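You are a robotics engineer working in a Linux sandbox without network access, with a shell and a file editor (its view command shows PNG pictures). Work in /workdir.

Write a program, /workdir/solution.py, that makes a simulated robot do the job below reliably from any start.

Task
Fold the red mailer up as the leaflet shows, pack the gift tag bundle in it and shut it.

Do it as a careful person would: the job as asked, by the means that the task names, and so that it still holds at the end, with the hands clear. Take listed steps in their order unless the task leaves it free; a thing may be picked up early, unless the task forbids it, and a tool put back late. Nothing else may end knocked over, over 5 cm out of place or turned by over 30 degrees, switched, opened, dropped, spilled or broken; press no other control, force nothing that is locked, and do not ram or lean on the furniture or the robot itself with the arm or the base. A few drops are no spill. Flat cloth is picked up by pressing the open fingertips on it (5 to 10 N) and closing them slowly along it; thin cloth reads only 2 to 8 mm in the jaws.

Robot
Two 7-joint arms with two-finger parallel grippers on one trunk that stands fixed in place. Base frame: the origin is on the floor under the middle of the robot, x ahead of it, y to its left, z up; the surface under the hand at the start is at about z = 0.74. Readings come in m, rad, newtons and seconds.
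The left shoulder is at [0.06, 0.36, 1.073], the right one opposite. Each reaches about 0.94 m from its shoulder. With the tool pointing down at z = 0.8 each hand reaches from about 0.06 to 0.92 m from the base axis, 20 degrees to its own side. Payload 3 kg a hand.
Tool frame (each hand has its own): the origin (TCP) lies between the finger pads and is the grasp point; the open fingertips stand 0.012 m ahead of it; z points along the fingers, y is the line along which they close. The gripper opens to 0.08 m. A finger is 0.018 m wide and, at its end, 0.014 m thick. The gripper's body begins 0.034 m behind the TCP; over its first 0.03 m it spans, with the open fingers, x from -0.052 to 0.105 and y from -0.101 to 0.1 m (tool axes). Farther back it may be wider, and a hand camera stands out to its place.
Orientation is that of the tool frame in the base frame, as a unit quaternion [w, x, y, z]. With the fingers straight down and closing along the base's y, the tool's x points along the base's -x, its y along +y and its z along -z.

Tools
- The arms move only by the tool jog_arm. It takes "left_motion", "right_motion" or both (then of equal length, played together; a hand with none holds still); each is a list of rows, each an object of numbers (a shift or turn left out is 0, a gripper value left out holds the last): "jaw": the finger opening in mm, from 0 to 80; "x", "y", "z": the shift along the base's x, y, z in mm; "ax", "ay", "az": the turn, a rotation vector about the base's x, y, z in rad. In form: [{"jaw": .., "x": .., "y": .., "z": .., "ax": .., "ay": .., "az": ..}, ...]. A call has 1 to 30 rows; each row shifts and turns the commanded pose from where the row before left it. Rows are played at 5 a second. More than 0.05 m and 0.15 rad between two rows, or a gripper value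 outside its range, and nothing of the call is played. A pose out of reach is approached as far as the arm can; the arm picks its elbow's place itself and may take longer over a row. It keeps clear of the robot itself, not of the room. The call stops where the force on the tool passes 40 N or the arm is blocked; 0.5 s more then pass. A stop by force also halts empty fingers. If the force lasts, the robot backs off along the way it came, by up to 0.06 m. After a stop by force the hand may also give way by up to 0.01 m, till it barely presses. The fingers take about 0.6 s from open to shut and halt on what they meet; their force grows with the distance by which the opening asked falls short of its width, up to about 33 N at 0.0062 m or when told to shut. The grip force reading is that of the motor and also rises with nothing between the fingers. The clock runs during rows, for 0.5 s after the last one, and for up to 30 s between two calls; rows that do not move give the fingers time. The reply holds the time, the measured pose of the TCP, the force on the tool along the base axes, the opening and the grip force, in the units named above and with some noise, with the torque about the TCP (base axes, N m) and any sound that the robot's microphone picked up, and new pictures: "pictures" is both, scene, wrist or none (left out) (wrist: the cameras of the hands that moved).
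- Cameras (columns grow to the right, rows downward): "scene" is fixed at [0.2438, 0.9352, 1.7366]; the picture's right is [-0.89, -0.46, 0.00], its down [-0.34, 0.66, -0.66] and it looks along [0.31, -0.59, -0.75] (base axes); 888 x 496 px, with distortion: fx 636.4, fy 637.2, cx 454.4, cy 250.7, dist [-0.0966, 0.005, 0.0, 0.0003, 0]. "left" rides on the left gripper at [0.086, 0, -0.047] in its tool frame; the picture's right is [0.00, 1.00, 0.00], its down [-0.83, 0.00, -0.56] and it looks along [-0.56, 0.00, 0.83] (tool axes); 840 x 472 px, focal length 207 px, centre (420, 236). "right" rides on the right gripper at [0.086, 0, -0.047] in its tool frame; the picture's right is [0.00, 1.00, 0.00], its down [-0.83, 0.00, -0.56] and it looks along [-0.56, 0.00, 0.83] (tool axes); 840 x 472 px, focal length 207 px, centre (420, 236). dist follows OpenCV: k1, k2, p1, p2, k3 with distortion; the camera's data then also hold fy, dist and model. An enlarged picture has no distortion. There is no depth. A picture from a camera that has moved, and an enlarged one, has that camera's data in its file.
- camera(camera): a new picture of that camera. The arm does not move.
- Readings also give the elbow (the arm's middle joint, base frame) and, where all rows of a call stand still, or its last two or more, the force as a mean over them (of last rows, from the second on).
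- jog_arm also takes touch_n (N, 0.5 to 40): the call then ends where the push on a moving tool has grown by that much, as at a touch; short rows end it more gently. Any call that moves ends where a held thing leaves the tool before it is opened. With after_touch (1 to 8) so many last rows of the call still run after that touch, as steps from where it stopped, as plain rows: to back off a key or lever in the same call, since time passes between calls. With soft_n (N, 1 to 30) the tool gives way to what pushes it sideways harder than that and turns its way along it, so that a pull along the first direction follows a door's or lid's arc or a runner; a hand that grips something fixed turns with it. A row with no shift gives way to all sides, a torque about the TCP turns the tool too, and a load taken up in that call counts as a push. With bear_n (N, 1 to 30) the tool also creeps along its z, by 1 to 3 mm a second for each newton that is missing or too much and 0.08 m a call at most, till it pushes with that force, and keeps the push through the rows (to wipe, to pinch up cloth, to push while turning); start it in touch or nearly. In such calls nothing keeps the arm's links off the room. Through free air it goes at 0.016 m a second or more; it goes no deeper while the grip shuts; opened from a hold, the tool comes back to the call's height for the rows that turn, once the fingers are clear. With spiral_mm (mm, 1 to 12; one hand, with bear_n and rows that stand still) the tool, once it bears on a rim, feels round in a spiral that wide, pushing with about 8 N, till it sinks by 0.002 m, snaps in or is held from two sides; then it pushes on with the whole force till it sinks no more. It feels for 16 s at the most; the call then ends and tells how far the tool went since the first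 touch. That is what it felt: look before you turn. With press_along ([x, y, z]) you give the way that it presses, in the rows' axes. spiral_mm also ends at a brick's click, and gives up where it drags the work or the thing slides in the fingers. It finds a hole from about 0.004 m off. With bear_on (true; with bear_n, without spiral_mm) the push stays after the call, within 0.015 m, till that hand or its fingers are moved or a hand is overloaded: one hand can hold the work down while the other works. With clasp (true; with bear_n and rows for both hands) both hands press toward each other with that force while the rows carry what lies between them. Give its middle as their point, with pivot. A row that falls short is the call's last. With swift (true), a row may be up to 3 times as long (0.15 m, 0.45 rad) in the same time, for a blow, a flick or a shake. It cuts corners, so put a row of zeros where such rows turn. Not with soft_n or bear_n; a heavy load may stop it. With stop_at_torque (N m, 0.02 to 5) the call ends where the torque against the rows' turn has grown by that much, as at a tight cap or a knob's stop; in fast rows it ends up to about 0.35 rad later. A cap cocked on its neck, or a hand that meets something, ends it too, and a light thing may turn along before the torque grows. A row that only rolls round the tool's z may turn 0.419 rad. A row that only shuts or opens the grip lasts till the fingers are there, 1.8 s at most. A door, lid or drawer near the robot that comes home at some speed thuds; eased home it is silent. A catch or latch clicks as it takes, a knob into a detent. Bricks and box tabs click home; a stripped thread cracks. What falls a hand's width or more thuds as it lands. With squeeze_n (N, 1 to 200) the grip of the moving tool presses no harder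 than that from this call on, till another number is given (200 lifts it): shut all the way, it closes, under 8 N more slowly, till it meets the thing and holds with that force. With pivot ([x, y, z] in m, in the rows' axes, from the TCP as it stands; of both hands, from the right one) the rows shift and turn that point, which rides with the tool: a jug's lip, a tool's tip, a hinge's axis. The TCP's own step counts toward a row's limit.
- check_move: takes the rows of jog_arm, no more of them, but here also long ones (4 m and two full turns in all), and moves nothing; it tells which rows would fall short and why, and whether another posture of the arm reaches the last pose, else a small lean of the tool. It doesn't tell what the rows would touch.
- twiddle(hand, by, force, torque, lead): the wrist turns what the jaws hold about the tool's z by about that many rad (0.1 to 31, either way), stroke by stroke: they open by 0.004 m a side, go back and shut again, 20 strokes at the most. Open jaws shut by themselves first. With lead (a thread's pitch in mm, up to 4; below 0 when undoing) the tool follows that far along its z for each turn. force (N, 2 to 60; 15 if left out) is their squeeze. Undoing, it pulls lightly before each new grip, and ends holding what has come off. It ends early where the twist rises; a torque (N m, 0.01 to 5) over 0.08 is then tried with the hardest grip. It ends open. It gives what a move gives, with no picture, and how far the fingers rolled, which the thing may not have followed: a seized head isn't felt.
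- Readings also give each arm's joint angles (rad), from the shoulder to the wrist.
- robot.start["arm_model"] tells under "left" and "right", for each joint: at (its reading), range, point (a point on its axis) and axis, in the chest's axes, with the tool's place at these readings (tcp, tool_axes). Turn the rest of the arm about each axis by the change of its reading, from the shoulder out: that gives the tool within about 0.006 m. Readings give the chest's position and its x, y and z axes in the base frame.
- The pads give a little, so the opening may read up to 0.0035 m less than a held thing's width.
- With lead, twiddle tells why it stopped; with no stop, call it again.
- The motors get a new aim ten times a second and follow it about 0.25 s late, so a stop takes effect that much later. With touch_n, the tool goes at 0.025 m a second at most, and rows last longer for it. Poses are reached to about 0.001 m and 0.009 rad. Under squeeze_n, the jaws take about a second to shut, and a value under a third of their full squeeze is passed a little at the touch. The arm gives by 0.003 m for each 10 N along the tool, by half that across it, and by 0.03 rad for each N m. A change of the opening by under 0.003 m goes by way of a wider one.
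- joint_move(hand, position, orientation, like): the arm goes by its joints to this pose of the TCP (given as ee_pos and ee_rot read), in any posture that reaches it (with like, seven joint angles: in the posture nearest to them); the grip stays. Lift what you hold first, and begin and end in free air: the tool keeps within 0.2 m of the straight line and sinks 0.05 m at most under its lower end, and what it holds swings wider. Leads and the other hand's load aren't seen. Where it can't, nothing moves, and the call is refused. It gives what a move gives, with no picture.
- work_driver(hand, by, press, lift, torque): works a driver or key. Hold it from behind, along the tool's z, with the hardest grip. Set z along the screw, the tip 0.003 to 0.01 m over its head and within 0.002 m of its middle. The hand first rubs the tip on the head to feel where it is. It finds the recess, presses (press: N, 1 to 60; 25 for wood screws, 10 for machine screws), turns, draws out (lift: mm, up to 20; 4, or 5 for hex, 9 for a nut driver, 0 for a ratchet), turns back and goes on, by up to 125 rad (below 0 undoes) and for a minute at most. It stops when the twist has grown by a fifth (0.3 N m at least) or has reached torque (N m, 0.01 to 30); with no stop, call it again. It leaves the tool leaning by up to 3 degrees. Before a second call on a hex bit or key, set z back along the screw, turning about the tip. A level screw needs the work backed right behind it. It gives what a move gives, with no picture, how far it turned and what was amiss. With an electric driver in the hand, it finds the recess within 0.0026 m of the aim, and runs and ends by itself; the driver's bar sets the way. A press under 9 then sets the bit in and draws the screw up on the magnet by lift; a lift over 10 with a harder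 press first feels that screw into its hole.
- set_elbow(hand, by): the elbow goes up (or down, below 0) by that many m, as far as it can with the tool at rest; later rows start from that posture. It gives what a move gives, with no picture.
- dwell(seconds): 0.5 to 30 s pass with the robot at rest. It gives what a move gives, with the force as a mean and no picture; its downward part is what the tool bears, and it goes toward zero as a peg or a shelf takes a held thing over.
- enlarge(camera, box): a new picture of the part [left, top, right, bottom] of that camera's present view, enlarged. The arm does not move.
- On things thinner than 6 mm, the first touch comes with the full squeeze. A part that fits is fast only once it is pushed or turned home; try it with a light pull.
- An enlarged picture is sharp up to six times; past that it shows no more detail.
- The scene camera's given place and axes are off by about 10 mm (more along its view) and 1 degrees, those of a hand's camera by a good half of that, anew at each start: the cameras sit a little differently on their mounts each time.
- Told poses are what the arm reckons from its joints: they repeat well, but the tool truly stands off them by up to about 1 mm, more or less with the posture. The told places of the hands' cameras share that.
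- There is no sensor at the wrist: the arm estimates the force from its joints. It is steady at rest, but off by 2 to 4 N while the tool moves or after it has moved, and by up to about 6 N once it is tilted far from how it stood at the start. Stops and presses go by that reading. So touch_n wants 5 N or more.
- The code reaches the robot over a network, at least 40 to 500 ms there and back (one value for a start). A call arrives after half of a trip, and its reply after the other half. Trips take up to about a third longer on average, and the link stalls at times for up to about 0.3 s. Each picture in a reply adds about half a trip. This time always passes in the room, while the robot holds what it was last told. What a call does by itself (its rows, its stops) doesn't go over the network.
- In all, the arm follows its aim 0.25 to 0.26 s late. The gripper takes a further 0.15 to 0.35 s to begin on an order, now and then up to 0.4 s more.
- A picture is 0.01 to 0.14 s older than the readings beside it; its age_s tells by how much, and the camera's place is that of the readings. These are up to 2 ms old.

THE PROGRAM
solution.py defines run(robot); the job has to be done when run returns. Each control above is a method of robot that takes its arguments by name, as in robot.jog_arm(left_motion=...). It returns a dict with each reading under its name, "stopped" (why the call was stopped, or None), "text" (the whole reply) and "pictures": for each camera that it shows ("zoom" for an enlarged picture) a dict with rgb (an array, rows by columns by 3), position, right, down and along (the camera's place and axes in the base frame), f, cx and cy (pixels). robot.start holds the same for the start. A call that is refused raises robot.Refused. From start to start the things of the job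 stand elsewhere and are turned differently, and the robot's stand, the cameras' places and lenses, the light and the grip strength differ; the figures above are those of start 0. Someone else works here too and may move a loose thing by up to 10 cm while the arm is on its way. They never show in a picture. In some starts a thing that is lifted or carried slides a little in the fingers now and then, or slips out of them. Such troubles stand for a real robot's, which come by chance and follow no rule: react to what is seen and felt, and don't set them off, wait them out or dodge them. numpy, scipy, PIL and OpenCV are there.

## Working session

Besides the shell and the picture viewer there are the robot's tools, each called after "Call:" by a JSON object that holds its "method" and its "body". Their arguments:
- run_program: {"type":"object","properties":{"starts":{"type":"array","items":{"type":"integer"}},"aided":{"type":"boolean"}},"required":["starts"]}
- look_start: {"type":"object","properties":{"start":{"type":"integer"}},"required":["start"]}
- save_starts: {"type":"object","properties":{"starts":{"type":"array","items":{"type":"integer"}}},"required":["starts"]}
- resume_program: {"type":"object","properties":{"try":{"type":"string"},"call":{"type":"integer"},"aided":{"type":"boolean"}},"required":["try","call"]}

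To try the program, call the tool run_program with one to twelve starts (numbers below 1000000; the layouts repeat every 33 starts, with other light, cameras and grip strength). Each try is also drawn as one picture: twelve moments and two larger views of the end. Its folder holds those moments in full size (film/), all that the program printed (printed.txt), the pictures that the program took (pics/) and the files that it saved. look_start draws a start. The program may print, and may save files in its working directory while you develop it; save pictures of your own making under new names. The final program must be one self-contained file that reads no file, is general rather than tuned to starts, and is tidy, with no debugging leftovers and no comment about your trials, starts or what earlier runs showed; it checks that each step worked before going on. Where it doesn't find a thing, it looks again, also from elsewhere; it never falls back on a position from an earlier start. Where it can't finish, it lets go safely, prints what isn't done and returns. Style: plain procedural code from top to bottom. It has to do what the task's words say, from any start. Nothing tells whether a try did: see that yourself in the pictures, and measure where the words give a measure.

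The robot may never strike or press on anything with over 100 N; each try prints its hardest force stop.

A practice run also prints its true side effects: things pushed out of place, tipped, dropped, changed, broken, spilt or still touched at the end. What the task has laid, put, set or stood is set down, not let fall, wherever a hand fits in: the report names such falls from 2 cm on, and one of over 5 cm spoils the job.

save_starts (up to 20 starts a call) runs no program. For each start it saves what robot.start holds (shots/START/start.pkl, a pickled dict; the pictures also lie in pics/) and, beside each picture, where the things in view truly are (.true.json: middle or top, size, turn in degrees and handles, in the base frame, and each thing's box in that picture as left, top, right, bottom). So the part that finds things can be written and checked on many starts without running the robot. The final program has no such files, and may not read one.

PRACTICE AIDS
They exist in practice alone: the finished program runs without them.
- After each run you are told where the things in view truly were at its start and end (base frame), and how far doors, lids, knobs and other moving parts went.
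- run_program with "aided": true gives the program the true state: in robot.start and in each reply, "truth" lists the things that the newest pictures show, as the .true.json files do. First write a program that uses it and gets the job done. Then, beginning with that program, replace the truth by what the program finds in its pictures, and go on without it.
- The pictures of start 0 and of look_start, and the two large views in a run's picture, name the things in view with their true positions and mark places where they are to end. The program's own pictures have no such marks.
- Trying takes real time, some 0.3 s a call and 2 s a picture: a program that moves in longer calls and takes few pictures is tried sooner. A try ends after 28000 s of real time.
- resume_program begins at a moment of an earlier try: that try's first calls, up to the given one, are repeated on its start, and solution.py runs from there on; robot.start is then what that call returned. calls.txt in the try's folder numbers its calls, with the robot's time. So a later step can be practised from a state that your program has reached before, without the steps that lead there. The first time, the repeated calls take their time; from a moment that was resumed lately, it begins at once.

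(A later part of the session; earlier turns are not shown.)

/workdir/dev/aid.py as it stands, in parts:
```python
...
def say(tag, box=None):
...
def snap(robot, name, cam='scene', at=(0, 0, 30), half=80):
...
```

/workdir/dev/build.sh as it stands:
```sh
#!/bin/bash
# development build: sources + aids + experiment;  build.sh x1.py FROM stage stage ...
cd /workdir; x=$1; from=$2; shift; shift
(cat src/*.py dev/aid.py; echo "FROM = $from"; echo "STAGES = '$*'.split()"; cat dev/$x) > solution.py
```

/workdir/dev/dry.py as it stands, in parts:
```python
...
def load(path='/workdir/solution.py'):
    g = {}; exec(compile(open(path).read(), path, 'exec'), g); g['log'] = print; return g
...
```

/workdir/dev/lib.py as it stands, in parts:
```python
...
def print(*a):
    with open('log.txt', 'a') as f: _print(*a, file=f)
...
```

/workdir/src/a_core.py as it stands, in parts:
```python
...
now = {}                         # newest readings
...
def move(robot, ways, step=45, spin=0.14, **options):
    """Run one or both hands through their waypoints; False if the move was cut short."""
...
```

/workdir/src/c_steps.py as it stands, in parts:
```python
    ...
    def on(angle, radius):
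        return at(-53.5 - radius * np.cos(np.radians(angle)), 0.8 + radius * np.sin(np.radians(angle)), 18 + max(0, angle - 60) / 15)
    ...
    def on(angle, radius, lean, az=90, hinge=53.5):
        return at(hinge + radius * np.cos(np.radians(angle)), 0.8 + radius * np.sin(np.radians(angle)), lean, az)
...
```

```bash
cd /workdir; cat src/c_steps.py; cat dev/x1.py; cat dev/x2.py
```

```text
# ---------------------------------------------------------------- shifting the mailer

def travel(robot, goals, height=150):
    """Up, across and turned, to above a waypoint for each hand."""
    if any(aim[hand][0][2] < MAT + height - 1 for hand in goals):
        move(robot, {hand: [raised(hand, height)] for hand in goals})
    aim.update({hand: measured(hand) for hand in goals if np.linalg.norm(measured(hand)[0] - aim[hand][0]) > 1.5})
    return move(robot, {hand: swing(hand, (np.array([*goal[0][:2], max(goal[0][2], MAT + height)]), goal[1], goal[2]))
                        for hand, goal in goals.items()})


def park(robot, table, *hands):
    travel(robot, {hand: way((table['edge'] + 110, 80 + (400 if hand == 'left' else -400), 0), (0, 0, 230), 180, jaw=80)
                   for hand in hands}, 230)


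def bear_down(hand, depth, ratio=0.3):
    """Waypoint that pushes down by depth, about 2 N for each mm, without skidding outward."""
    inward = np.array(SHOULDER[hand]) - aim[hand][0][:2]
    return shifted(hand, depth * np.array([*(ratio * inward / np.linalg.norm(inward)), -1]))


def press(robot, hand, pose, point, az, lean, depth):
    """Set the open fingertips on the card and push on."""
    def at(z):
        return way(pose, (*point, z), az, lean, spot=HEEL, jaw=80)
    travel(robot, {hand: at(0)})
    move(robot, {hand: [at(40), at(10)]})
    move(robot, {hand: [at(4), at(1)]}, step=4)
    return move(robot, {hand: [bear_down(hand, depth)]}, step=3)


def lift_off(robot, *hands, height=150):
    move(robot, {hand: [shifted(hand, [0, 0, 4]), shifted(hand, [0, 0, 12]), raised(hand, height)] for hand in hands})


def slide_blank(robot, box, goal, table):
    """One stroke toward a goal pose, with the flat blank caged between two fingertips.

    The tips sit just over the mat in opposite corners between an ear and a side wall.
    """
    need = wrap(goal[2] - box[2])
    strokes = []
    for su, sv in ((1, 1), (1, -1), (-1, 1), (-1, -1)):
        bearing = wrap(box[2] + np.degrees(np.arctan2(sv * 66, su * 146)) - 90)
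        if abs(bearing) <= 72:
            twist = np.clip(need, -70 - bearing, 70 - bearing)
            strokes.append((round(abs(need - twist)), abs(bearing), twist, su, sv))
    short, _, twist, su, sv = min(strokes)
    level = dict.fromkeys(HANDS, 0.0)

    def tips(pose, gap, z=0):
        cos, sin = abs(np.cos(np.radians(pose[2]))), abs(np.sin(np.radians(pose[2])))
        u, v = 133.5 + gap + 9 * cos + 13.5 * sin, 51.5 + gap + 9 * sin + 13.5 * cos
        return {hand: way(pose, (side * su * u, side * sv * v, level[hand] + z), 180 - pose[2], jaw=0)
                for hand, side in zip(HANDS, (1, -1))}

    def run_through(stations, **options):
        return move(robot, {hand: [station[hand] for station in stations] for hand in HANDS}, **options)

    def heights():
        return np.array([measured(hand)[0][2] - 12 - MAT for hand in HANDS])

    def hover(pose, gap):
        if not run_through([tips(pose, gap, 0)], step=6):
            return False
        for hand, height in zip(HANDS, heights() - floor):
            level[hand] += 0.7 - height + 0.3 * (height < 0.15)
        log('  hover', heights() - floor, f1(level.values())) #dev
        return True
    travel(robot, tips(box, 12))
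    run_through([tips(box, 12, 30), tips(box, 12, 8)])
    run_through([tips(box, 12, 2), tips(box, 12, -1.5)], step=3)
    say('touch', box) #dev
    floor = heights()
    level.update(zip(HANDS, floor + 1.5))
    middle = np.array([table['edge'] + 160, goal[1], box[2] + twist / 2])
    end = np.array([*(middle if short else goal)[:2], box[2] + twist])
    course = [np.array(box), middle, np.array([*middle[:2], end[2]]), end] if abs(twist) > 10 else [np.array(box), end]
    stations = [(box, gap) for gap in (12, 9, 5, 1.5)]
    for start, stop in zip(course, course[1:]):
        count = int((np.linalg.norm((stop - start)[:2]) + 2.8 * abs(stop[2] - start[2])) // 30) + 1
        stations += [(pose, 1.5) for pose in np.linspace(start, stop, count + 1)[1:]]
    for pose, gap in stations:
        if max(floor) > 1.5 or not hover(pose, gap):
            break
        box = tuple(pose)
    say('slid', box) #dev
    run_through([tips(box, 3, 3), tips(box, 8, 10)])
    lift_off(robot, *HANDS)
    return box


def pinch_front_wall(robot, hand, box, u, az, lean=0):
    def at(z, jaw):
        return way(box, (u, -54, z), az, lean, spot=TCP, jaw=jaw)
    travel(robot, {hand: at(0, 50)})
    move(robot, {hand: [at(75, 50), at(37, 50)]}, step=25)
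    move(robot, {hand: [at(37, 25), at(37, 12), at(37, 0)]})
    say('pinched', box) #dev
    return now[hand + '_grip_force'] > 10 and now[hand + '_width'] < 0.004


def carry(robot, box, stations):
    """Slide the mailer through poses by its front wall."""
    pinch_front_wall(robot, 'right', box, 35, 0)
    poses = [np.array(box, float)]
    for station in stations:
        twist = wrap(station[2] - poses[-1][2])
        poses += list(np.linspace(poses[-1], (*station[:2], poses[-1][2] + twist), int(abs(twist) // 20) + 2)[1:])
    move(robot, {'right': [way(pose, (35, -54, 38), 0, spot=TCP) for pose in poses]}, step=20)
    say('carried', stations[-1]) #dev
    move(robot, {'right': [shifted('right', [0, 0, -1], 20), shifted('right', [0, 0, -1], 30), shifted('right', [0, 0, -1], 30)]})
    lift_off(robot, 'right')


# ---------------------------------------------------------------- folding

def raise_front_wall(robot, box):
    """The wall overhangs the table: hook it from below and bend it well past upright."""
    def at(v, z, lean=18):
        return way(box, (30, v, z), -90, lean, spot=NOSE, jaw=0)

    def on(angle, radius):
        return at(-53.5 - radius * np.cos(np.radians(angle)), 0.8 + radius * np.sin(np.radians(angle)), 18 + max(0, angle - 60) / 15)
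    press(robot, 'left', box, (-25, 20), 90, 24, 7)
    say('hold', box) #dev
    travel(robot, {'right': at(-118, 0)}, 100)
    move(robot, {'right': [at(-118, -24), at(-106, -24)]}, step=25)
    say('under') #dev
    for part in ([at(-101, -24), at(-96, -8)], [at(-91, 8)], [at(-86, 19)], [on(55, 38), on(70, 38), on(90, 38)], [on(115, 38), on(140, 38)]): #dev
        move(robot, {'right': part}, step=6); say('lift') #dev
    for a in (150, 156, 162):
        move(robot, {'right': [on(a, 38)]}, step=3); say('crease %d' % a) #dev
    move(robot, {'right': [on(140, 38), on(120, 38), on(100, 39), on(80, 41), at(-85, 45), at(-110, 70)]}, step=12)
    say('released') #dev
    lift_off(robot, *HANDS)


def raise_back_wall(robot, box):
    """The lid overhangs the table: plough under it, climb down to the wall and bend that."""
    def at(v, z, lean, az=90):
        return way(box, (-42, v, z), az - 10 * np.clip((v - 100) / 130, 0, 1), lean, spot=NOSE, jaw=0)

    def on(angle, radius, lean, az=90, hinge=53.5):
        return at(hinge + radius * np.cos(np.radians(angle)), 0.8 + radius * np.sin(np.radians(angle)), lean, az)
    press(robot, 'right', box, (0, -16), -90, 24, 10)
    say('hold', box) #dev
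    travel(robot, {'left': at(272, 0, 45)}, 100)
    move(robot, {'left': [at(272, 20, 45), at(272, -8, 45), at(258, -8, 45)]}, step=25)
    move(robot, {'left': [at(250, -8, 45), at(246, 4, 45), at(244, 25, 45)]}, step=4)
    say('under') #dev
    need(move(robot, {'left': [*(on(a, 191 - a / 12, 45) for a in (15, 25, 35, 45, 55, 65)), on(75, 185, 48, 100), on(80, 184, 50, 110),
                          on(78, 115, 50, 110), at(84, 100, 32), at(88, 46, 32), on(65, 47, 39), on(80, 47, 38), on(100, 46, 37), on(124, 45, 36)]}, step=12), 'lift')
    say('lift') #dev

    def fence(v, z):
        return way(box, (0, v, z), -90, 24, spot=HEEL)
    move(robot, {'right': [shifted('right', [0, 0, 5]), fence(-22, 15), fence(-44, 44)]}, step=10); say('fence') #dev
    move(robot, {'left': [on(138, 44, 31, hinge=50)]}, step=6); say('bend') #dev
    move(robot, {'right': [fence(-50, 60), fence(-102, 60), fence(-102, 8), fence(-82, 6)]}, step=20); say('backstop') #dev
    for a in (150, 157):
        move(robot, {'left': [on(a, 44, 26, hinge=49)]}, step=3); say('crease %d' % a) #dev
    move(robot, {'left': [on(140, 44, 30, hinge=49), on(120, 45, 33, hinge=49)]}, step=12); say('back') #dev
    move(robot, {'left': [on(100, 45, 36, hinge=49)]}, step=12); say('back') #dev
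    move(robot, {'left': [on(80, 46, 38, hinge=49), at(95, 48, 38), at(140, 60, 38)]}, step=12)
    say('released') #dev
    move(robot, {'right': [fence(-110, 12)]})
    lift_off(robot, *HANDS)


def mirrored(box, side, point, az, lean, spot=TIP, jaw=None, roll=0):
    """Waypoint for the mailer's right side (1) or, mirrored, for its left side (-1)."""
    return way(box, (side * point[0], *point[1:]), az if side > 0 else 180 - az, lean, side * roll, (spot[0], side * spot[1], spot[2]), jaw)


def hands_for(side):
    """The hand that works on a side of the mailer, and the one that holds."""
    return ('right', 'left') if side > 0 else ('left', 'right')


def hold_mailer(robot, box, side):
    return pinch_front_wall(robot, hands_for(side)[1], box, -59 * side, 90 + 90 * side, 33)


def let_go(robot, hand):
    move(robot, {hand: [shifted(hand, [0, 0, 0], 25)] * 3})
    move(robot, {hand: [shifted(hand, [0, 0, 40], 40)]})


def fold_ears(robot, box, side):
    hand = hands_for(side)[0]

    def front(u, v, z=26):
        return mirrored(box, side, (u, v, z + 4), 0, 30, spot=(-9, -40, 12), jaw=80)

    def back(u, v, az, lean=30, z=26):
        return mirrored(box, side, (u, v, z), az, lean, spot=(0, 47, 12), jaw=80)
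    travel(robot, {hand: front(112, -95)}, 100)
    move(robot, {hand: [front(112, -95)]})
    need(move(robot, {hand: [front(112, -62), front(108, -42), front(95, -30), front(80, -22), front(64, -25), front(54, -33), front(50, -41)]}, step=10), 'ear'); say('front ear') #dev
    move(robot, {hand: [front(54, -30), front(66, -20), front(95, -20), front(140, -20), back(165, 30, -45), back(165, 92, -45), back(120, 92, -45)]}, step=30); say('  off') #dev
    need(move(robot, {hand: [back(122, 70, -45), back(121, 50, -55), back(112, 32, -65), back(97, 21, -72, 26), back(80, 18, -76, 24), back(63, 24, -78, 22), back(57, 29, -78, 22)]}, step=10), 'ear'); say('back ear') #dev
    move(robot, {hand: [back(63, 22, -78, 22), back(80, 17, -76, 24), back(110, 17, -70, 26), back(150, 5, -60, 28), back(160, 0, -60, 28, 70)]}, step=20); say('  off') #dev


def roll_side_wall(robot, box, side):
    """Rock the mailer to start the side flap, swing that up, then over and into its slots."""
    hand, holder = hands_for(side)
    grip, crease = aim[holder], place(box, (85.85 * side, 0, 0.8))

    def rocked(angle):
        rot = turn('z', box[2]) @ turn('y', side * angle) @ turn('z', -box[2])
        return crease + rot @ (grip[0] - crease) - [0, 0, angle / 12], rot @ grip[1], None

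    def at(u, z, az=0, lean=30, jaw=0):
        return mirrored(box, side, (u, -12, z), az, lean, spot=(0, jaw / 2 + 7, 12), jaw=jaw)
    travel(robot, {hand: at(290, 18)}, 120)
    for part in ((7, 15, 25, 35, 45, 55, 62), (45, 30, 15, 2)): #dev
        need(move(robot, {holder: [rocked(a) for a in part]}, step=20), 'rock'); say('rock %d' % part[-1]) #dev
    move(robot, {holder: [(*grip, 12)] * 3}); move(robot, {holder: [(*grip, 0)] * 2}); say('regrip') #dev
    move(robot, {holder: [bear_down(holder, 3)]}, step=4)
    move(robot, {hand: [at(225, 18), at(195, 18)]}, step=30); say('under') #dev
    for part in ([at(178, 20)], [at(168, 38)], [at(154, 56)], [at(137, 71)], [at(118, 79, -15, 30, 20)], [at(97, 80, -25, 30, 46)], [at(81, 77, -35, 28, 46)], [at(66, 70, -55, 22, 46)], [at(55, 61, -75, 14, 46)],
                 [at(50, 54, -90, 5, 46)], [at(48, 42, -90, 5, 46)], [at(48, 34, -90, 5, 46)]): #dev
        need(move(robot, {hand: part}, step=8), 'side'); say('  side'); need(getattr(robot, 'dry', False) is True or part[0][0][2] < MAT + 75 or ang(hand + ' outer wall') > 30, 'flap') #dev
    snap(robot, 'over', at=(60 * side, 0, 30), half=60) #dev
    for jaw, z in ((34, 32), (24, 27), (14, 23), (0, 22)):
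        need(move(robot, {hand: [mirrored(box, side, (min(83.4, 89 - jaw / 2), -12, z), -90, 5, jaw=jaw)] * 2}, step=4), 'hem'); say('  hem') #dev
    move(robot, {hand: [shifted(hand, [0, 0, 0], 30)] * 3}); say('  open') #dev
    move(robot, {hand: [raised(hand, 100)]}); say('  up') #dev
    snap(robot, 'hemmed', at=(60 * side, 0, 30), half=60) #dev
    move(robot, {holder: [bear_down(holder, -3)]})
def run(robot):
    try: job(robot)
    except Unfinished as e: print(e)
def job(robot):
    robot = begin(robot); DEV['calls'] = FROM
    table = dict(edge=robot.edge if getattr(robot, 'dry', False) is True else 390)
    edge = table['edge']
    box = true_box(robot)
    if 'slide' in STAGES:
        goal = (edge + 64, 130, -90)
        for _ in range(3):
            box = true_box(robot, slide_blank(robot, box, goal, table))
            if near(box, goal): break
        need(near(box, goal), 'slide')
    if 'front' in STAGES:
        raise_front_wall(robot, box)
        park(robot, table, 'left')
        box = true_box(robot, box); snap(robot, 'front')
        goal = (edge + 105, 170, 25)
        carry(robot, box, [(edge + 140, 150, -80), (edge + 140, 170, 10), goal])
        box = true_box(robot, goal)
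        need(near(box, goal), 'carry')
    if 'presstest' in STAGES:
        for ratio in (0, 0.15, 0.3, 0.45):
            press(robot, 'right', box, (0, -16), -90, 18, 0.01); say('touch')
            move(robot, {'right': [bear_down('right', 8, ratio)]}, step=3); now.update(robot.dwell(seconds=0.6)); say('ratio %.2f' % ratio)
            move(robot, {'right': [bear_down('right', -8, ratio), raised('right', 150)]})
        box = true_box(robot)
    if 'back' in STAGES:
        raise_back_wall(robot, box)
        park(robot, table, 'left')
        box = true_box(robot, box)
        goal = (max(edge + 160, 640), 70, -90)
        carry(robot, box, [(edge + 160, 140, 10), goal])
        park(robot, table, 'right')
        box = true_box(robot, goal); say('end')
    if 'ears' in STAGES:
        for side in (1, -1):
            need(hold_mailer(robot, box, side) or getattr(robot, 'dry', False) is True, 'hold')
            fold_ears(robot, box, side)
            if side > 0:
                let_go(robot, 'left'); park(robot, table, 'left', 'right')
                box = true_box(robot, box); say('end')
    if 'ears2' in STAGES: fold_ears(robot, box, -1)
    if 'side1' in STAGES:
        roll_side_wall(robot, box, -1)
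        let_go(robot, 'right'); park(robot, table, 'right')
        box = true_box(robot, box); say('end')
    if 'side2' in STAGES:
        park(robot, table, 'right')
        need(hold_mailer(robot, box, 1) or getattr(robot, 'dry', False) is True, 'hold')
        roll_side_wall(robot, box, 1)
        let_go(robot, 'left'); park(robot, table, 'left', 'right')
        box = true_box(robot, box); snap(robot, 'sides'); say('end')
def run(robot):
    robot = begin(robot); DEV['calls'] = FROM
    box = (639.7, 73.0, -89.7); DEV['box'] = box; side = -1; hand = 'left'
    def at(z, jaw, lean=0, u=84.5): return mirrored(box, side, (u, -12, z), -90, lean, jaw=jaw)
    say('start')
    move(robot, {hand: [at(22, 9)] * 3}, step=4); say('j9')
    for z in (14, 10, 8, 6, 4, 2, 0.5):
        if not move(robot, {hand: [at(z, 9)]}, step=3) and not move(robot, {hand: [at(z, 9)]}, step=3): break
        say('z%.0f' % z)
        if now[hand + '_wrist_force'][2] > 24: break
    snap(robot, 'press', cam='left', at=(-83, 0, 30), half=150)
    move(robot, {hand: [shifted(hand, [0, 0, 0], 0)] * 3}); say('shut')
    move(robot, {hand: [shifted(hand, [0, 0, 0], 20)] * 3}); say('open')
    move(robot, {hand: [at(30, 30), at(80, 30)]}); say('up')
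    snap(robot, 'up', at=(-60, 0, 30), half=60)
```

```bash
cd /workdir; d=$(ls -d runs/*|tail -1); cat $d/log.txt|cut -c1-230; ls $d $d/pics | head -40; tail -5 $d/calls.txt | cut -c1-300; python - <<'E'
import json
t=json.load(open('/workdir/shots/15/pics/000_scene.true.json'))
for x in (t if isinstance(t,list) else t.get('things',t)):
    if 'mailer' in x['name'] and ('left' in x['name'] or x['name']=='red mailer' or 'lid' in x['name'] or 'tuck' in x['name']): print(x)
E
```

```text
start #145 t=260 L[-82.3 -12.9 24.4] f[-1 -1 6] w14.7 R[54.2 -55.6 26.9] f[3 1 7] w1.8 | bwa=78 fwa=90 l=-11 lfe=90 liwa=114 lowa=90 lwat=49 rbe=75 rfe=81 [-2.0 -1.7 1.0] y-0 t0
j9 #146 t=262 L[-84.7 -12.4 22.3] f[-0 -1 6] w9.5 R[53.9 -55.4 26.8] f[2 -0 8] w1.8 | bwa=80 fwa=90 l=-11 lfe=90 liwa=120 lowa=90 lwat=53 rbe=75 rfe=81 [-2.0 -1.7 1.0] y-0 t0
STOPPED stopped in row 1 (left hand): the held thing left the tool; 
   > stopped in row 1 (left hand): the held thing left the tool; the commanded pose is now the measured one
z14 #148 t=264 L[-84.8 -10.8 16.5] f[-3 -1 8] R[54.0 -55.3 26.9] f[3 -0 -1] w1.8 | bwa=81 fwa=90 l=-11 lfe=90 liwa=119 lowa=90 lwat=57 rbe=75 rfe=81 [-2.0 -0.7 1.0] y-0 t0
z10 #149 t=265 L[-85.1 -10.8 12.3] f[-3 0 6] R[54.1 -55.3 26.9] f[3 -0 -1] w1.8 | bwa=81 fwa=90 l=-11 lfe=90 liwa=119 lowa=90 lwat=58 rbe=75 rfe=81 [-2.0 -0.7 1.0] y-0 t0
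z8 #150 t=266 L[-84.9 -11.2 9.9] f[-3 0 5] R[54.1 -55.4 26.9] f[3 -0 -1] w1.8 | bwa=82 fwa=90 l=-11 lfe=90 liwa=119 lowa=90 lwat=59 rbe=75 rfe=81 [-2.0 -0.7 1.0] y-0 t0
z6 #151 t=267 L[-85.1 -11.4 7.7] f[-3 -0 7] R[54.2 -55.4 26.9] f[4 -1 -1] w1.8 | bwa=82 fwa=90 l=-11 lfe=90 liwa=120 lowa=90 lwat=58 rbe=75 rfe=81 [-2.0 -1.7 1.0] y-0 t0
z4 #152 t=268 L[-85.1 -11.2 7.6] f[-3 -3 12] R[54.2 -55.4 27.0] f[4 0 -1] w1.8 | bwa=82 fwa=90 l=-11 lfe=90 liwa=119 lowa=90 lwat=59 rbe=75 rfe=81 [-2.0 -1.7 1.0] y-0 t0
z2 #153 t=269 L[-85.0 -11.1 7.3] f[-3 -6 17] R[54.2 -55.5 27.0] f[4 0 -1] w1.8 | bwa=82 fwa=90 l=-11 lfe=90 liwa=115 lowa=90 lwat=63 rbe=75 rfe=81 [-2.0 -1.7 1.0] y-0 t0
z0 #154 t=270 L[-84.8 -11.3 7.4] f[-4 -7 19] R[54.2 -55.5 27.1] f[4 1 -1] w1.8 | bwa=82 fwa=90 l=-11 lfe=90 liwa=112 lowa=90 lwat=66 rbe=75 rfe=81 [-2.0 -1.7 1.0] y-0 t0
shut #156 t=272 L[-85.6 -10.8 6.7] f[-6 -4 19] w5.9 R[54.4 -55.1 27.3] f[4 2 -1] w1.8 | bwa=83 fwa=89 l=-11 lfe=90 liwa=105 lowa=90 lwat=75 rbe=75 rfe=81 [-2.0 -0.7 1.0] y-0 t0
open #157 t=274 L[-85.5 -11.6 7.4] f[1 -1 3] R[53.3 -55.3 27.2] f[1 -0 -0] w1.8 | bwa=83 fwa=90 l=-11 lfe=89 liwa=103 lowa=89 lwat=67 rbe=75 rfe=81 [-3.0 -1.7 1.0] y-0 t0
up #158 t=275 L[-84.4 -11.5 80.0] f[-2 -1 -0] R[53.8 -55.3 27.2] f[2 -0 -1] w1.8 | bwa=83 fwa=90 l=-11 lfe=87 liwa=70 lowa=51 lwat=40 rbe=75 rfe=81 [-2.0 -1.7 1.0] y-0 t0
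runs/033_start15:
01_press.png
02_up.png
calls.txt
film
film.png
log.txt
pics
printed.txt
solution.py

runs/033_start15/pics:
191_zoom.json
191_zoom.png
196_scene.json
196_scene.png
197_zoom.json
197_zoom.png
156 271.6 s jog_arm
157 274.1 s jog_arm
158 275.4 s jog_arm
159 275.5 s camera
160 275.8 s enlarge
{'name': 'red mailer', 'centre': [0.595, 0.052, 0.741], 'size': [0.171, 0.107, 0.002], 'yaw': -17.0, 'tilt': 0, 'foot_top_z': [0.74, 0.742], 'box': [378, 225, 483, 319]}
{'name': 'red mailer lid', 'centre': [0.64, 0.201, 0.741], 'moves': 'turns', 'axis': [0.96, -0.29, 0.0], 'pivot': [0.625, 0.151, 0.741], 'now': -0.0, 'shut_open': [90.0, 0.0], 'box': [342, 165, 437, 247]}
{'name': 'red mailer left lid wing', 'centre': [0.549, 0.231, 0.741], 'handles': [[0.538, 0.247, 0.741]], 'moves': 'turns', 'axis': [0.29, 0.96, 0.0], 'pivot': [0.566, 0.223, 0.741], 'now': 0.0, 'shut_open': [90.0, 0.0], 'box': [333, 206, 368, 248]}
{'name': 'red mailer left back ear', 'centre': [0.515, 0.156, 0.741], 'handles': [[0.497, 0.158, 0.741]], 'moves': 'turns', 'axis': [0.29, 0.96, 0.0], 'pivot': [0.538, 0.152, 0.741], 'now': 0.0, 'shut_open': [90.0, 0.0], 'box': [348, 250, 378, 282]}
{'name': 'red mailer tuck flap', 'centre': [0.662, 0.272, 0.741], 'handles': [[0.666, 0.286, 0.741]], 'moves': 'turns', 'axis': [0.96, -0.29, 0.0], 'pivot': [0.656, 0.251, 0.741], 'now': -0.0, 'shut_open': [90.0, 0.0], 'box': [338, 152, 408, 202]}
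{'name': 'red mailer right lid wing', 'centre': [0.733, 0.175, 0.741], 'handles': [[0.751, 0.182, 0.741]], 'moves': 'turns', 'axis': [-0.29, -0.96, 0.0], 'pivot': [0.714, 0.178, 0.741], 'now': 0.0, 'shut_open': [90.0, 0.0], 'box': [410, 162, 443, 206]}
{'name': 'red mailer left outer wall', 'centre': [0.489, 0.084, 0.741], 'moves': 'turns', 'axis': [0.29, 0.96, 0.0], 'pivot': [0.513, 0.077, 0.741], 'now': -0.0, 'shut_open': [90.0, 0.0], 'box': [354, 271, 407, 333]}
{'name': 'red mailer left wall top', 'centre': [0.463, 0.092, 0.741], 'moves': 'turns', 'axis': [0.29, 0.96, 0.0], 'pivot': [0.465, 0.091, 0.741], 'now': 0.0, 'shut_open': [90.0, 0.0], 'box': [354, 286, 383, 333]}
{'name': 'red mailer left inner wall', 'centre': [0.437, 0.1, 0.741], 'handles': [[0.421, 0.105, 0.741]], 'moves': 'turns', 'axis': [0.29, 0.96, 0.0], 'pivot': [0.46, 0.093, 0.741], 'now': 0.0, 'shut_open': [90.0, 0.0], 'box': [332, 287, 381, 346]}
```

View /workdir/runs/033_start15/01_press.png

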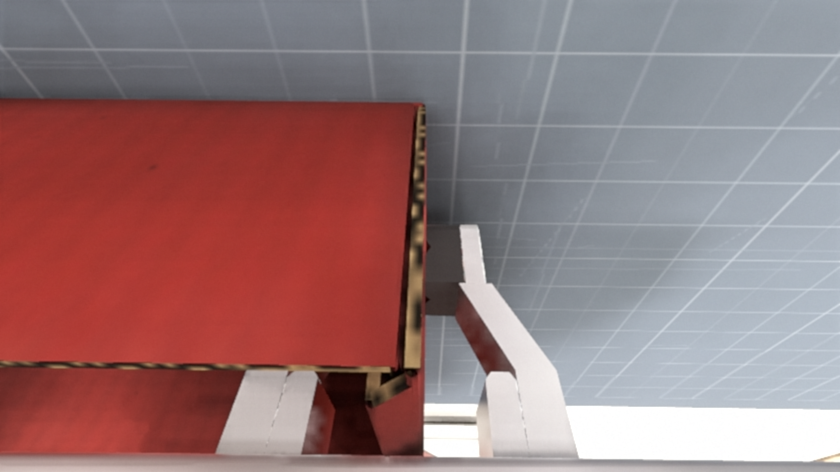

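```bash
cd /workdir; ls runs | tail -5; cat runs/031_start15/log.txt | tail -30 | cut -c1-200
```

```text
029_start15
030_start15
031_start15
032_start15
033_start15
end #111 t=198 L[-406.6 -137.1 229.2] f[-1 -1 -0] R[392.5 -142.8 229.9] f[1 0 -0] | lfe=-7 rfe=81 [0.0 0.3 1.0] y-0 t0
pinched #114 t=206 L[-406.7 -137.1 229.2] f[-1 -0 -1] R[53.5 -55.2 26.9] f[2 -1 -1] w1.8 | bwa=78 fwa=90 l=-12 lbe=-10 lfe=-7 rbe=76 rfe=81 [-0.0 -1.7 1.0] y-0 t0
front ear #117 t=214 L[-56.9 -81.4 25.0] f[-3 2 0] R[53.4 -55.3 26.9] f[2 -2 -1] w1.8 | bwa=78 fwa=90 lbe=-10 lfe=160 rbe=76 rfe=81 [-0.0 -1.7 1.0] y-0 t0
  off #118 t=218 L[-152.6 124.6 25.6] f[-1 -2 -1] R[53.6 -55.2 26.9] f[2 -0 -2] w1.8 | bwa=78 fwa=90 lbe=-10 lfe=81 rbe=76 rfe=81 [-0.0 -1.7 1.0] y-0 t0
back ear #119 t=223 L[-103.1 38.1 25.7] f[-2 -0 0] R[53.6 -55.1 27.0] f[2 -0 0] w1.8 | bwa=80 fwa=90 lbe=149 lfe=81 rbe=76 rfe=81 [-0.0 -1.7 1.0] y-0 t0
  off #120 t=226 L[-200.8 22.5 70.0] f[-2 -1 1] R[53.7 -55.2 27.1] f[1 -1 0] w1.8 | bwa=79 fwa=90 lbe=80 lfe=81 rbe=76 rfe=81 [-0.0 -1.7 1.0] y-0 t0
rock 62 #123 t=232 L[-290.3 -5.9 109.5] f[-3 -1 -1] w0.0 R[-43.9 -54.4 134.7] f[1 0 7] w1.8 | bwa=78 fwa=88 l=-11 lfe=87 lowa=60 rbe=76 rfe=81 [-48.0 0.6 75.0] y-1 t60
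rock 2 #124 t=235 L[-290.6 -5.8 109.3] f[-2 -0 -0] w0.0 R[51.6 -55.5 31.3] f[1 -2 0] w1.8 | bwa=77 fwa=88 l=-11 lbe=79 lfe=81 lowa=25 rbe=75 rfe=81 [-4.0 -2.6 4.0] y-0 t2
regrip #126 t=238 L[-290.5 -5.9 109.3] f[-0 0 0] w0.0 R[53.7 -55.1 27.1] f[3 1 3] w1.8 | bwa=76 fwa=90 l=-11 lbe=79 lfe=82 lowa=19 rbe=75 rfe=81 [-2.0 -0.7 1.0] y-0 t0
under #128 t=241 L[-195.3 -5.5 17.4] f[-2 -0 -1] w0.0 R[53.6 -55.2 27.1] f[3 1 8] w1.8 | bwa=76 fwa=90 lbe=79 lfe=82 lowa=19 rbe=75 rfe=81 [-3.0 -1.6 1.0] y-0 t0
  side #129 t=242 L[-182.3 -4.6 21.5] f[-9 1 3] w0.0 R[54.4 -55.4 27.1] f[4 -1 8] w1.8 | bwa=76 fwa=90 lbe=79 lfe=82 liwa=2 lowa=21 lwat=2 rbe=75 rfe=81 [-2.0 -1.7 1.0] y-0 t0
  side #130 t=243 L[-169.3 -5.3 39.2] f[-7 -1 2] w0.0 R[54.9 -55.6 27.0] f[4 -2 10] w1.8 | bwa=76 fwa=90 lbe=79 lfe=82 liwa=14 lowa=22 lwat=14 rbe=75 rfe=81 [-1.0 -1.7 1.0] y-0 t0
  side #131 t=245 L[-154.8 -5.7 56.5] f[-4 0 1] w0.0 R[54.9 -55.4 27.0] f[4 -0 9] w1.8 | bwa=76 fwa=90 lbe=79 lfe=86 liwa=11 lowa=37 lwat=12 rbe=75 rfe=81 [-2.0 -1.7 1.0] y-0 t0
  side #132 t=246 L[-137.2 -6.4 70.6] f[-1 0 -1] w0.0 R[54.9 -55.4 27.0] f[3 1 8] w1.8 | bwa=76 fwa=90 lbe=80 lfe=88 liwa=4 lowa=58 lwat=4 rbe=75 rfe=81 [-2.0 -1.7 1.0] y-0 t0
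  side #133 t=247 L[-122.6 3.0 78.6] f[-3 -1 -1] R[54.8 -55.4 27.0] f[3 1 7] w1.8 | bwa=76 fwa=90 lbe=84 lfe=88 liwa=4 lowa=73 lwat=5 rbe=75 rfe=81 [-2.0 -1.7 1.0] y-0 t0
  side #134 t=248 L[-110.1 14.3 80.3] f[-4 -0 2] R[54.7 -55.4 27.0] f[3 0 7] w1.8 | bwa=76 fwa=90 lbe=89 lfe=89 liwa=4 lowa=88 lwat=4 rbe=75 rfe=81 [-2.0 -1.7 1.0] y-0 t0
  side #135 t=250 L[-98.7 11.9 77.4] f[-3 -1 2] R[54.5 -55.4 27.0] f[4 1 7] w1.8 | fwa=90 l=-11 lbe=91 lfe=90 liwa=13 lowa=90 lwat=18 rbe=75 rfe=81 [-2.0 -1.7 1.0] y-0 t0
  side #136 t=251 L[-91.3 3.6 69.8] f[-5 -1 4] R[54.5 -55.4 27.0] f[3 0 6] w1.8 | bwa=76 fwa=90 lbe=95 lfe=90 liwa=11 lowa=90 lwat=47 rbe=75 rfe=81 [-2.0 -1.7 1.0] y-0 t0
  side #137 t=252 L[-84.8 -4.9 61.2] f[-2 -1 4] R[54.4 -55.4 27.0] f[3 0 7] w1.8 | bwa=77 fwa=90 lbe=98 lfe=90 liwa=13 lowa=90 lwat=67 rbe=75 rfe=81 [-2.0 -1.7 1.0] y-0 t0
  side #138 t=254 L[-80.2 -12.8 54.5] f[-3 -1 3] R[54.5 -55.4 27.0] f[4 -0 7] w1.8 | bwa=77 fwa=90 lbe=99 lfe=90 liwa=24 lowa=91 lwat=66 rbe=75 rfe=81 [-2.0 -1.7 1.0] y-0 t0
  side #139 t=255 L[-78.2 -13.4 42.7] f[-1 -1 3] R[54.5 -55.4 27.0] f[3 1 9] w1.8 | bwa=77 fwa=90 lbe=96 lfe=90 liwa=60 lowa=90 lwat=54 rbe=75 rfe=81 [-2.0 -1.7 1.0] y-0 t0
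  side #140 t=256 L[-78.3 -13.0 34.2] f[-1 -1 3] R[54.4 -55.4 27.0] f[3 1 8] w1.8 | bwa=78 fwa=90 lbe=93 lfe=90 liwa=73 lowa=90 lwat=53 rbe=75 rfe=81 [-2.0 -1.7 1.0] y-0 t0
  hem #143 t=258 L[-72.6 -13.0 31.9] f[-2 0 2] R[54.5 -55.4 27.0] f[3 -0 7] w1.8 | bwa=78 fwa=90 lbe=92 lfe=89 liwa=77 lowa=89 lwat=53 rbe=75 rfe=81 [-2.0 -1.7 1.0] y-0 t0
  hem #144 t=259 L[-77.1 -12.7 27.6] f[1 0 4] R[54.4 -55.4 27.0] f[4 1 7] w1.8 | bwa=78 fwa=90 lbe=91 lfe=90 liwa=96 lowa=90 lwat=50 rbe=75 rfe=81 [-2.0 -1.7 1.0] y-0 t0
  hem #145 t=260 L[-82.3 -13.0 24.4] f[-1 -1 6] w14.7 R[54.3 -55.5 27.0] f[3 1 7] w1.8 | bwa=78 fwa=90 lbe=89 lfe=90 liwa=114 lowa=90 lwat=49 rbe=75 rfe=81 [-2.0 -1.7 1.0] y-0 t0
  hem #146 t=262 L[-84.9 -12.8 23.7] f[-2 -0 6] w8.0 R[54.2 -55.5 27.0] f[2 -1 8] w1.8 | bwa=80 fwa=90 lbe=90 lfe=90 liwa=121 lowa=90 lwat=53 rbe=75 rfe=81 [-2.0 -1.7 1.0] y-0 t0
  open #147 t=264 L[-85.1 -13.2 23.8] f[-0 -1 3] R[54.2 -55.5 26.9] f[3 -0 7] w1.8 | bwa=80 fwa=90 lbe=89 lfe=89 liwa=106 lowa=89 lwat=50 rbe=75 rfe=81 [-2.0 -1.7 1.0] y-0 t0
  up #148 t=265 L[-83.8 -13.0 87.8] f[-1 -1 -1] R[54.1 -55.5 26.9] f[3 -0 8] w1.8 | fwa=90 l=-11 lbe=80 lfe=87 liwa=65 lowa=51 lwat=34 rbe=75 rfe=81 [-3.0 -1.6 1.0] y-0 t0
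true box [637.7 75.5 -89.5] off [-2.0 2.5 0.2]
end #155 t=275 L[-81.6 -10.6 87.8] f[-1 -1 0] R[394.9 -140.4 229.8] f[0 1 0] | bwa=80 fwa=79 l=-11 lbe=80 lfe=82 liwa=65 lowa=51 lwat=34 rbe=75 rfe=81 [-0.5 0.3 1.0] y-0 t0
```

```bash
cd /workdir; python - <<'E'
import re
s=open('src/c_steps.py').read()
s=s.replace("""    for a in (150, 157):
        move(robot, {'left': [on(a, 44, 26, hinge=49)]}, step=3); say('crease %d' % a) #dev
""","""    for a in (150, 157, 165, 172, 179, 185):
        move(robot, {'left': [on(a, 44, 26, hinge=49)]}, step=3); say('crease %d' % a) #dev
        if a == 179: snap(robot, 'deep', at=(0, 0, 30), half=90) #dev
        if now['left_wrist_force'][2] > 28: break #dev
    move(robot, {'left': [on(165, 44, 26, hinge=49), on(150, 44, 26, hinge=49)]}, step=6); say('back') #dev
""")
open('src/c_steps.py','w').write(s)
E
dev/build.sh x1.py 62 back; grep -n "" runs/030_start15/log.txt | cut -c1-200 | head -30
```

```text
1:true box [496.6 171.2 24.9] 
2:hold #67 t=104 R[0.8 -6.7 5.5] f[-1 0 19] | fwa=79 lfe=-7 rfe=-7 [0.3 -0.3 1.0] y0 t0
3:under #70 t=112 L[-41.3 251.2 19.3] f[1 1 -1] w0.0 R[0.7 -6.8 5.4] f[-0 0 18] | bwa=6 fwa=79 l=5 lfe=-7 rfe=-7 [0.3 -0.3 1.0] y0 t0
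4:lift #72 t=122 L[-42.2 37.9 34.3] f[-0 9 6] w0.0 R[0.8 -6.9 5.4] f[-0 1 19] | bwa=122 fwa=79 l=-17 lfe=-7 rfe=-7 [0.3 -0.3 1.0] y0 t0
5:fence #73 t=124 L[-42.7 36.2 33.2] f[-1 5 3] w0.0 R[-0.5 -34.5 48.0] f[-2 -1 -0] | bwa=122 fwa=79 l=-8 lfe=-7 rfe=-7 tf=1 [-0.6 -2.2 1.0] y0 t0
6:bend #74 t=126 L[-41.9 25.7 27.5] f[1 6 6] w0.0 R[-0.4 -34.5 47.5] f[-2 -2 -2] | bwa=135 fwa=79 l=-30 lfe=-7 rfe=-7 [0.4 -4.8 1.0] y1 t0
7:backstop #75 t=128 L[-42.1 25.0 26.2] f[0 2 2] w0.0 R[-0.1 -72.6 10.0] f[-1 -0 -1] | bwa=137 fwa=79 l=-11 lfe=-7 rfe=-7 [0.4 -4.8 1.0] y1 t0
8:crease 150 #76 t=129 L[-41.8 19.8 21.4] f[-0 6 11] w0.0 R[0.1 -73.0 10.2] f[-1 -1 -1] | bwa=146 fwa=79 l=-18 lbe=-6 lfe=-7 rfe=-7 tf=-1 [0.5 -7.1 1.0] y1 t0
9:crease 156 #77 t=130 L[-41.7 18.1 19.1] f[0 6 16] w0.0 R[0.0 -73.0 10.1] f[-0 -2 -1] | bwa=150 fwa=79 l=-23 lbe=-14 lfe=-7 rfe=-7 tf=-1 [0.5 -7.1 1.0] y1 t0
10:crease 160 #78 t=132 L[-41.6 16.9 17.4] f[-1 6 20] w0.0 R[-0.1 -72.9 10.1] f[0 -2 -1] | bwa=152 fwa=79 l=-27 lbe=-22 lfe=-7 rfe=-7 tf=-1 [0.5 -7.1 1.0] y1 t0
11:crease 163 #79 t=132 L[-41.6 16.5 16.3] f[-2 6 25] w0.0 R[-0.1 -72.9 10.2] f[1 -1 -2] | bwa=154 fwa=79 l=-30 lbe=-28 lfe=-7 rfe=-7 tf=-1 [0.5 -7.1 1.0] y1 t0
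12:back #80 t=134 L[-42.9 34.3 34.2] f[-1 1 -1] w0.0 R[0.1 -72.9 10.1] f[-0 -0 0] | bwa=119 fwa=79 l=-11 lbe=-10 lfe=-7 rfe=-7 tf=-1 [-0.4 -6.6 2.0] y1 t1
13:back #81 t=135 L[-42.7 48.2 39.6] f[-0 3 1] w0.0 R[0.1 -72.8 10.2] f[-0 -1 -0] | bwa=100 fwa=79 l=-11 lbe=-10 lfe=-7 rfe=-7 tf=-1 [0.5 -7.1 1.0] y1 t0
14:released #82 t=138 L[-42.8 147.1 53.7] f[1 -0 1] w0.0 R[0.1 -72.8 10.3] f[-1 -0 0] | bwa=85 fwa=79 l=-11 lbe=-10 lfe=-7 rfe=-7 tf=-1 [0.5 -7.1 1.0] y1 t0
15:true box [499.8 165.0 25.5] off [3.2 -6.2 0.6]
16:pinched #90 t=151 L[136.6 283.3 229.9] f[1 2 -0] R[35.2 -53.1 25.2] f[1 -1 -0] w1.8 | bwa=79 fwa=90 l=-11 lbe=-10 lfe=-7 rbe=-10 rfe=-7 [0.2 -0.1 1.0] y-1 t0
17:carried #91 t=156 L[-409.5 -139.1 229.9] f[-2 -1 -1] R[33.7 -54.3 26.5] f[1 1 0] w1.8 | bwa=79 fwa=89 l=-11 lbe=-10 lfe=-7 rbe=-10 rfe=-7 [-2.0 -1.0 2.0] y0 t1
18:true box [640.0 71.7 -90.0] off [0.0 1.7 0.0]
19:end #96 t=164 L[-408.1 -139.0 229.7] f[-1 -1 0] | lfe=-7 rfe=-7 [-0.3 0.0 1.0] y0 t0
20:pinched #99 t=170 L[-52.4 -52.4 26.9] f[-1 0 1] w1.8 | bwa=78 fwa=90 l=-11 lbe=-10 lfe=-7 rbe=-10 rfe=-7 [-0.3 1.0 1.0] y0 t0
21:front ear #102 t=177 L[-54.6 -52.6 26.9] f[-7 -2 2] w1.8 R[74.3 -16.8 27.6] f[6 1 -0] w0.0 | bwa=77 fwa=90 lbe=-10 lfe=-7 rbe=-10 rfe=143 [-2.3 1.0 1.0] y0 t0
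22:back ear #104 t=184 L[-52.5 -52.4 27.0] f[-1 -0 0] w1.8 R[102.9 38.0 26.4] f[1 -0 -2] | bwa=83 fwa=90 lbe=-10 lfe=-7 rbe=148 rfe=76 [-0.3 1.0 1.0] y0 t0
23:  off #105 t=186 L[-52.6 -52.3 27.0] f[-2 1 -1] w1.8 R[200.4 22.5 69.7] f[0 2 -2] | bwa=80 fwa=90 lbe=-10 lfe=-7 rbe=76 rfe=76 [-0.3 1.0 1.0] y0 t0
24:true box [640.7 72.0 -90.3] off [0.7 0.3 -0.3]
25:end #110 t=194 | lfe=-7 rfe=76 [-0.0 0.3 1.0] y0 t0
26:pinched #113 t=201 R[52.3 -54.4 27.3] f[1 0 0] w1.8 | bwa=78 fwa=90 l=-11 lbe=-10 lfe=-7 rbe=76 rfe=76 [1.0 -0.7 1.0] y0 t0
27:front ear #116 t=208 L[-74.7 -16.6 27.2] f[-5 2 3] w0.0 R[53.4 -54.6 27.2] f[5 -2 1] w1.8 | bwa=78 fwa=90 lbe=-10 lfe=138 rbe=76 rfe=76 [2.0 -0.7 1.0] y0 t0
28:back ear #118 t=215 L[-103.3 38.9 26.6] f[-3 -3 0] R[52.3 -54.4 27.4] f[2 1 -0] w1.8 | bwa=84 fwa=90 lbe=150 lfe=69 rbe=76 rfe=76 [1.0 -0.7 1.0] y0 t0
29:  off #119 t=218 L[-200.8 23.5 69.9] f[-3 -0 1] R[52.5 -54.3 27.5] f[2 -0 -2] w1.8 | bwa=81 fwa=90 lbe=76 lfe=69 rbe=76 rfe=76 [1.0 -0.7 1.0] y0 t0
30:rock 15 #122 t=222 L[-290.3 -5.2 109.8] f[-1 0 0] w0.0 R[40.9 -53.7 62.7] f[1 -1 0] w1.8 | bwa=80 fwa=88 l=-11 lbe=76 lfe=70 lowa=13 rbe=76 rfe=76 [-3.0 0.3 24.0] y0 t14
```

Call:
{"method": "resume_program", "body": {"try": "022_start15", "call": 62, "aided": true}}

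```text
start 15: the program ran to its end; ended at 170 s after 41 calls; force stops 3, the hardest at 42 N; side effects: none; picture: runs/034_start15/film.png
truly, at the start (base frame, m): red mailer middle [0.595, 0.052, 0.741], turned -17.0 degrees; gift tag bundle middle [0.664, -0.204, 0.751], turned 82.0 degrees; red mailer inside top [0.596, 0.056, 0.742], turned -17.0 degrees; red mailer lid middle [0.64, 0.201, 0.741], turned to -0.0 degrees (shut 90.0, open 0.0); red mailer back wall middle [0.618, 0.127, 0.741], turned to -0.0 degrees (shut 90.0, open 0.0); red mailer left lid wing middle [0.549, 0.231, 0.741], turned to 0.0 degrees (shut 90.0, open 0.0); red mailer left back ear middle [0.515, 0.156, 0.741], turned to 0.0 degrees (shut 90.0, open 0.0); red mailer tuck flap middle [0.662, 0.272, 0.741], turned to -0.0 degrees (shut 90.0, open 0.0); red mailer right lid wing middle [0.733, 0.175, 0.741], turned to 0.0 degrees (shut 90.0, open 0.0); red mailer right back ear middle [0.719, 0.094, 0.741], turned to 0.0 degrees (shut 90.0, open 0.0); red mailer left outer wall middle [0.489, 0.084, 0.741], turned to -0.0 degrees (shut 90.0, open 0.0); red mailer left wall top middle [0.463, 0.092, 0.741], turned to 0.0 degrees (shut 90.0, open 0.0); red mailer left inner wall middle [0.437, 0.1, 0.741], turned to 0.0 degrees (shut 90.0, open 0.0); red mailer right outer wall middle [0.701, 0.02, 0.741], turned to -0.0 degrees (shut 90.0, open 0.0); red mailer front wall middle [0.572, -0.023, 0.741], turned to 0.0 degrees (shut 90.0, open 0.0); red mailer right wall top middle [0.727, 0.012, 0.741], turned to 0.0 degrees (shut 90.0, open 0.0)
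truly, at the end (base frame, m): red mailer middle [0.64, 0.071, 0.741], turned -90.0 degrees; gift tag bundle middle [0.664, -0.204, 0.751], turned 82.0 degrees; red mailer inside top [0.644, 0.071, 0.742], turned -90.0 degrees; lamp post middle [0.517, 0.755, 0.778], turned -90.0 degrees; brush tree middle [0.612, 0.735, 0.78], turned -90.0 degrees; red mailer right inner wall middle [0.64, -0.095, 0.742], turned to 0.0 degrees (shut 90.0, open 0.0); red mailer right front ear middle [0.579, -0.036, 0.763], turned to -7.3 degrees (shut 90.0, open 0.0); reindeer hind leg middle [0.602, -0.59, 0.754], turned -90.0 degrees; red mailer left inner wall middle [0.64, 0.236, 0.741], turned to -0.0 degrees (shut 90.0, open 0.0); red mailer right wall top middle [0.64, -0.068, 0.741], turned to 0.0 degrees (shut 90.0, open 0.0); red mailer left front ear middle [0.579, 0.177, 0.763], turned to -7.3 degrees (shut 90.0, open 0.0); brush tree middle [0.697, 0.725, 0.78], turned -90.0 degrees; red mailer left wall top middle [0.64, 0.209, 0.741], turned to -0.0 degrees (shut 90.0, open 0.0); red mailer right lid wing middle [0.716, -0.025, 0.842], turned to 0.1 degrees (shut 90.0, open 0.0); red mailer right outer wall middle [0.64, -0.04, 0.741], turned to 0.4 degrees (shut 90.0, open 0.0); red mailer left lid wing middle [0.716, 0.166, 0.842], turned to 0.3 degrees (shut 90.0, open 0.0)
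truly, parts that move: red mailer lid turns from 90 (shut) to 0 (open) degrees: -0 at the start, -29.3 to 9.7 on the way, -11.9 at the end; red mailer back wall turns from 90 (shut) to 0 (open) degrees: -0 at the start, -0 to 153.7 on the way, 83.5 at the end; red mailer left lid wing turns from 90 (shut) to 0 (open) degrees: 0 at the start, 0 to 0.4 on the way, 0.3 at the end; red mailer left back ear turns from 90 (shut) to 0 (open) degrees: 0 at the start, -33.5 to 0.9 on the way, -15.1 at the end; red mailer tuck flap turns from 90 (shut) to 0 (open) degrees: -0 at the start, -1 to 1.3 on the way, -1 at the end; red mailer right lid wing turns from 90 (shut) to 0 (open) degrees: 0 at the start, 0 to 0.1 on the way, 0.1 at the end; red mailer right back ear turns from 90 (shut) to 0 (open) degrees: 0 at the start, -15.1 to 0.2 on the way, -15.1 at the end; red mailer left outer wall turns from 90 (shut) to 0 (open) degrees: -0 at the start, -0.1 to 0.2 on the way, 0 at the end
```

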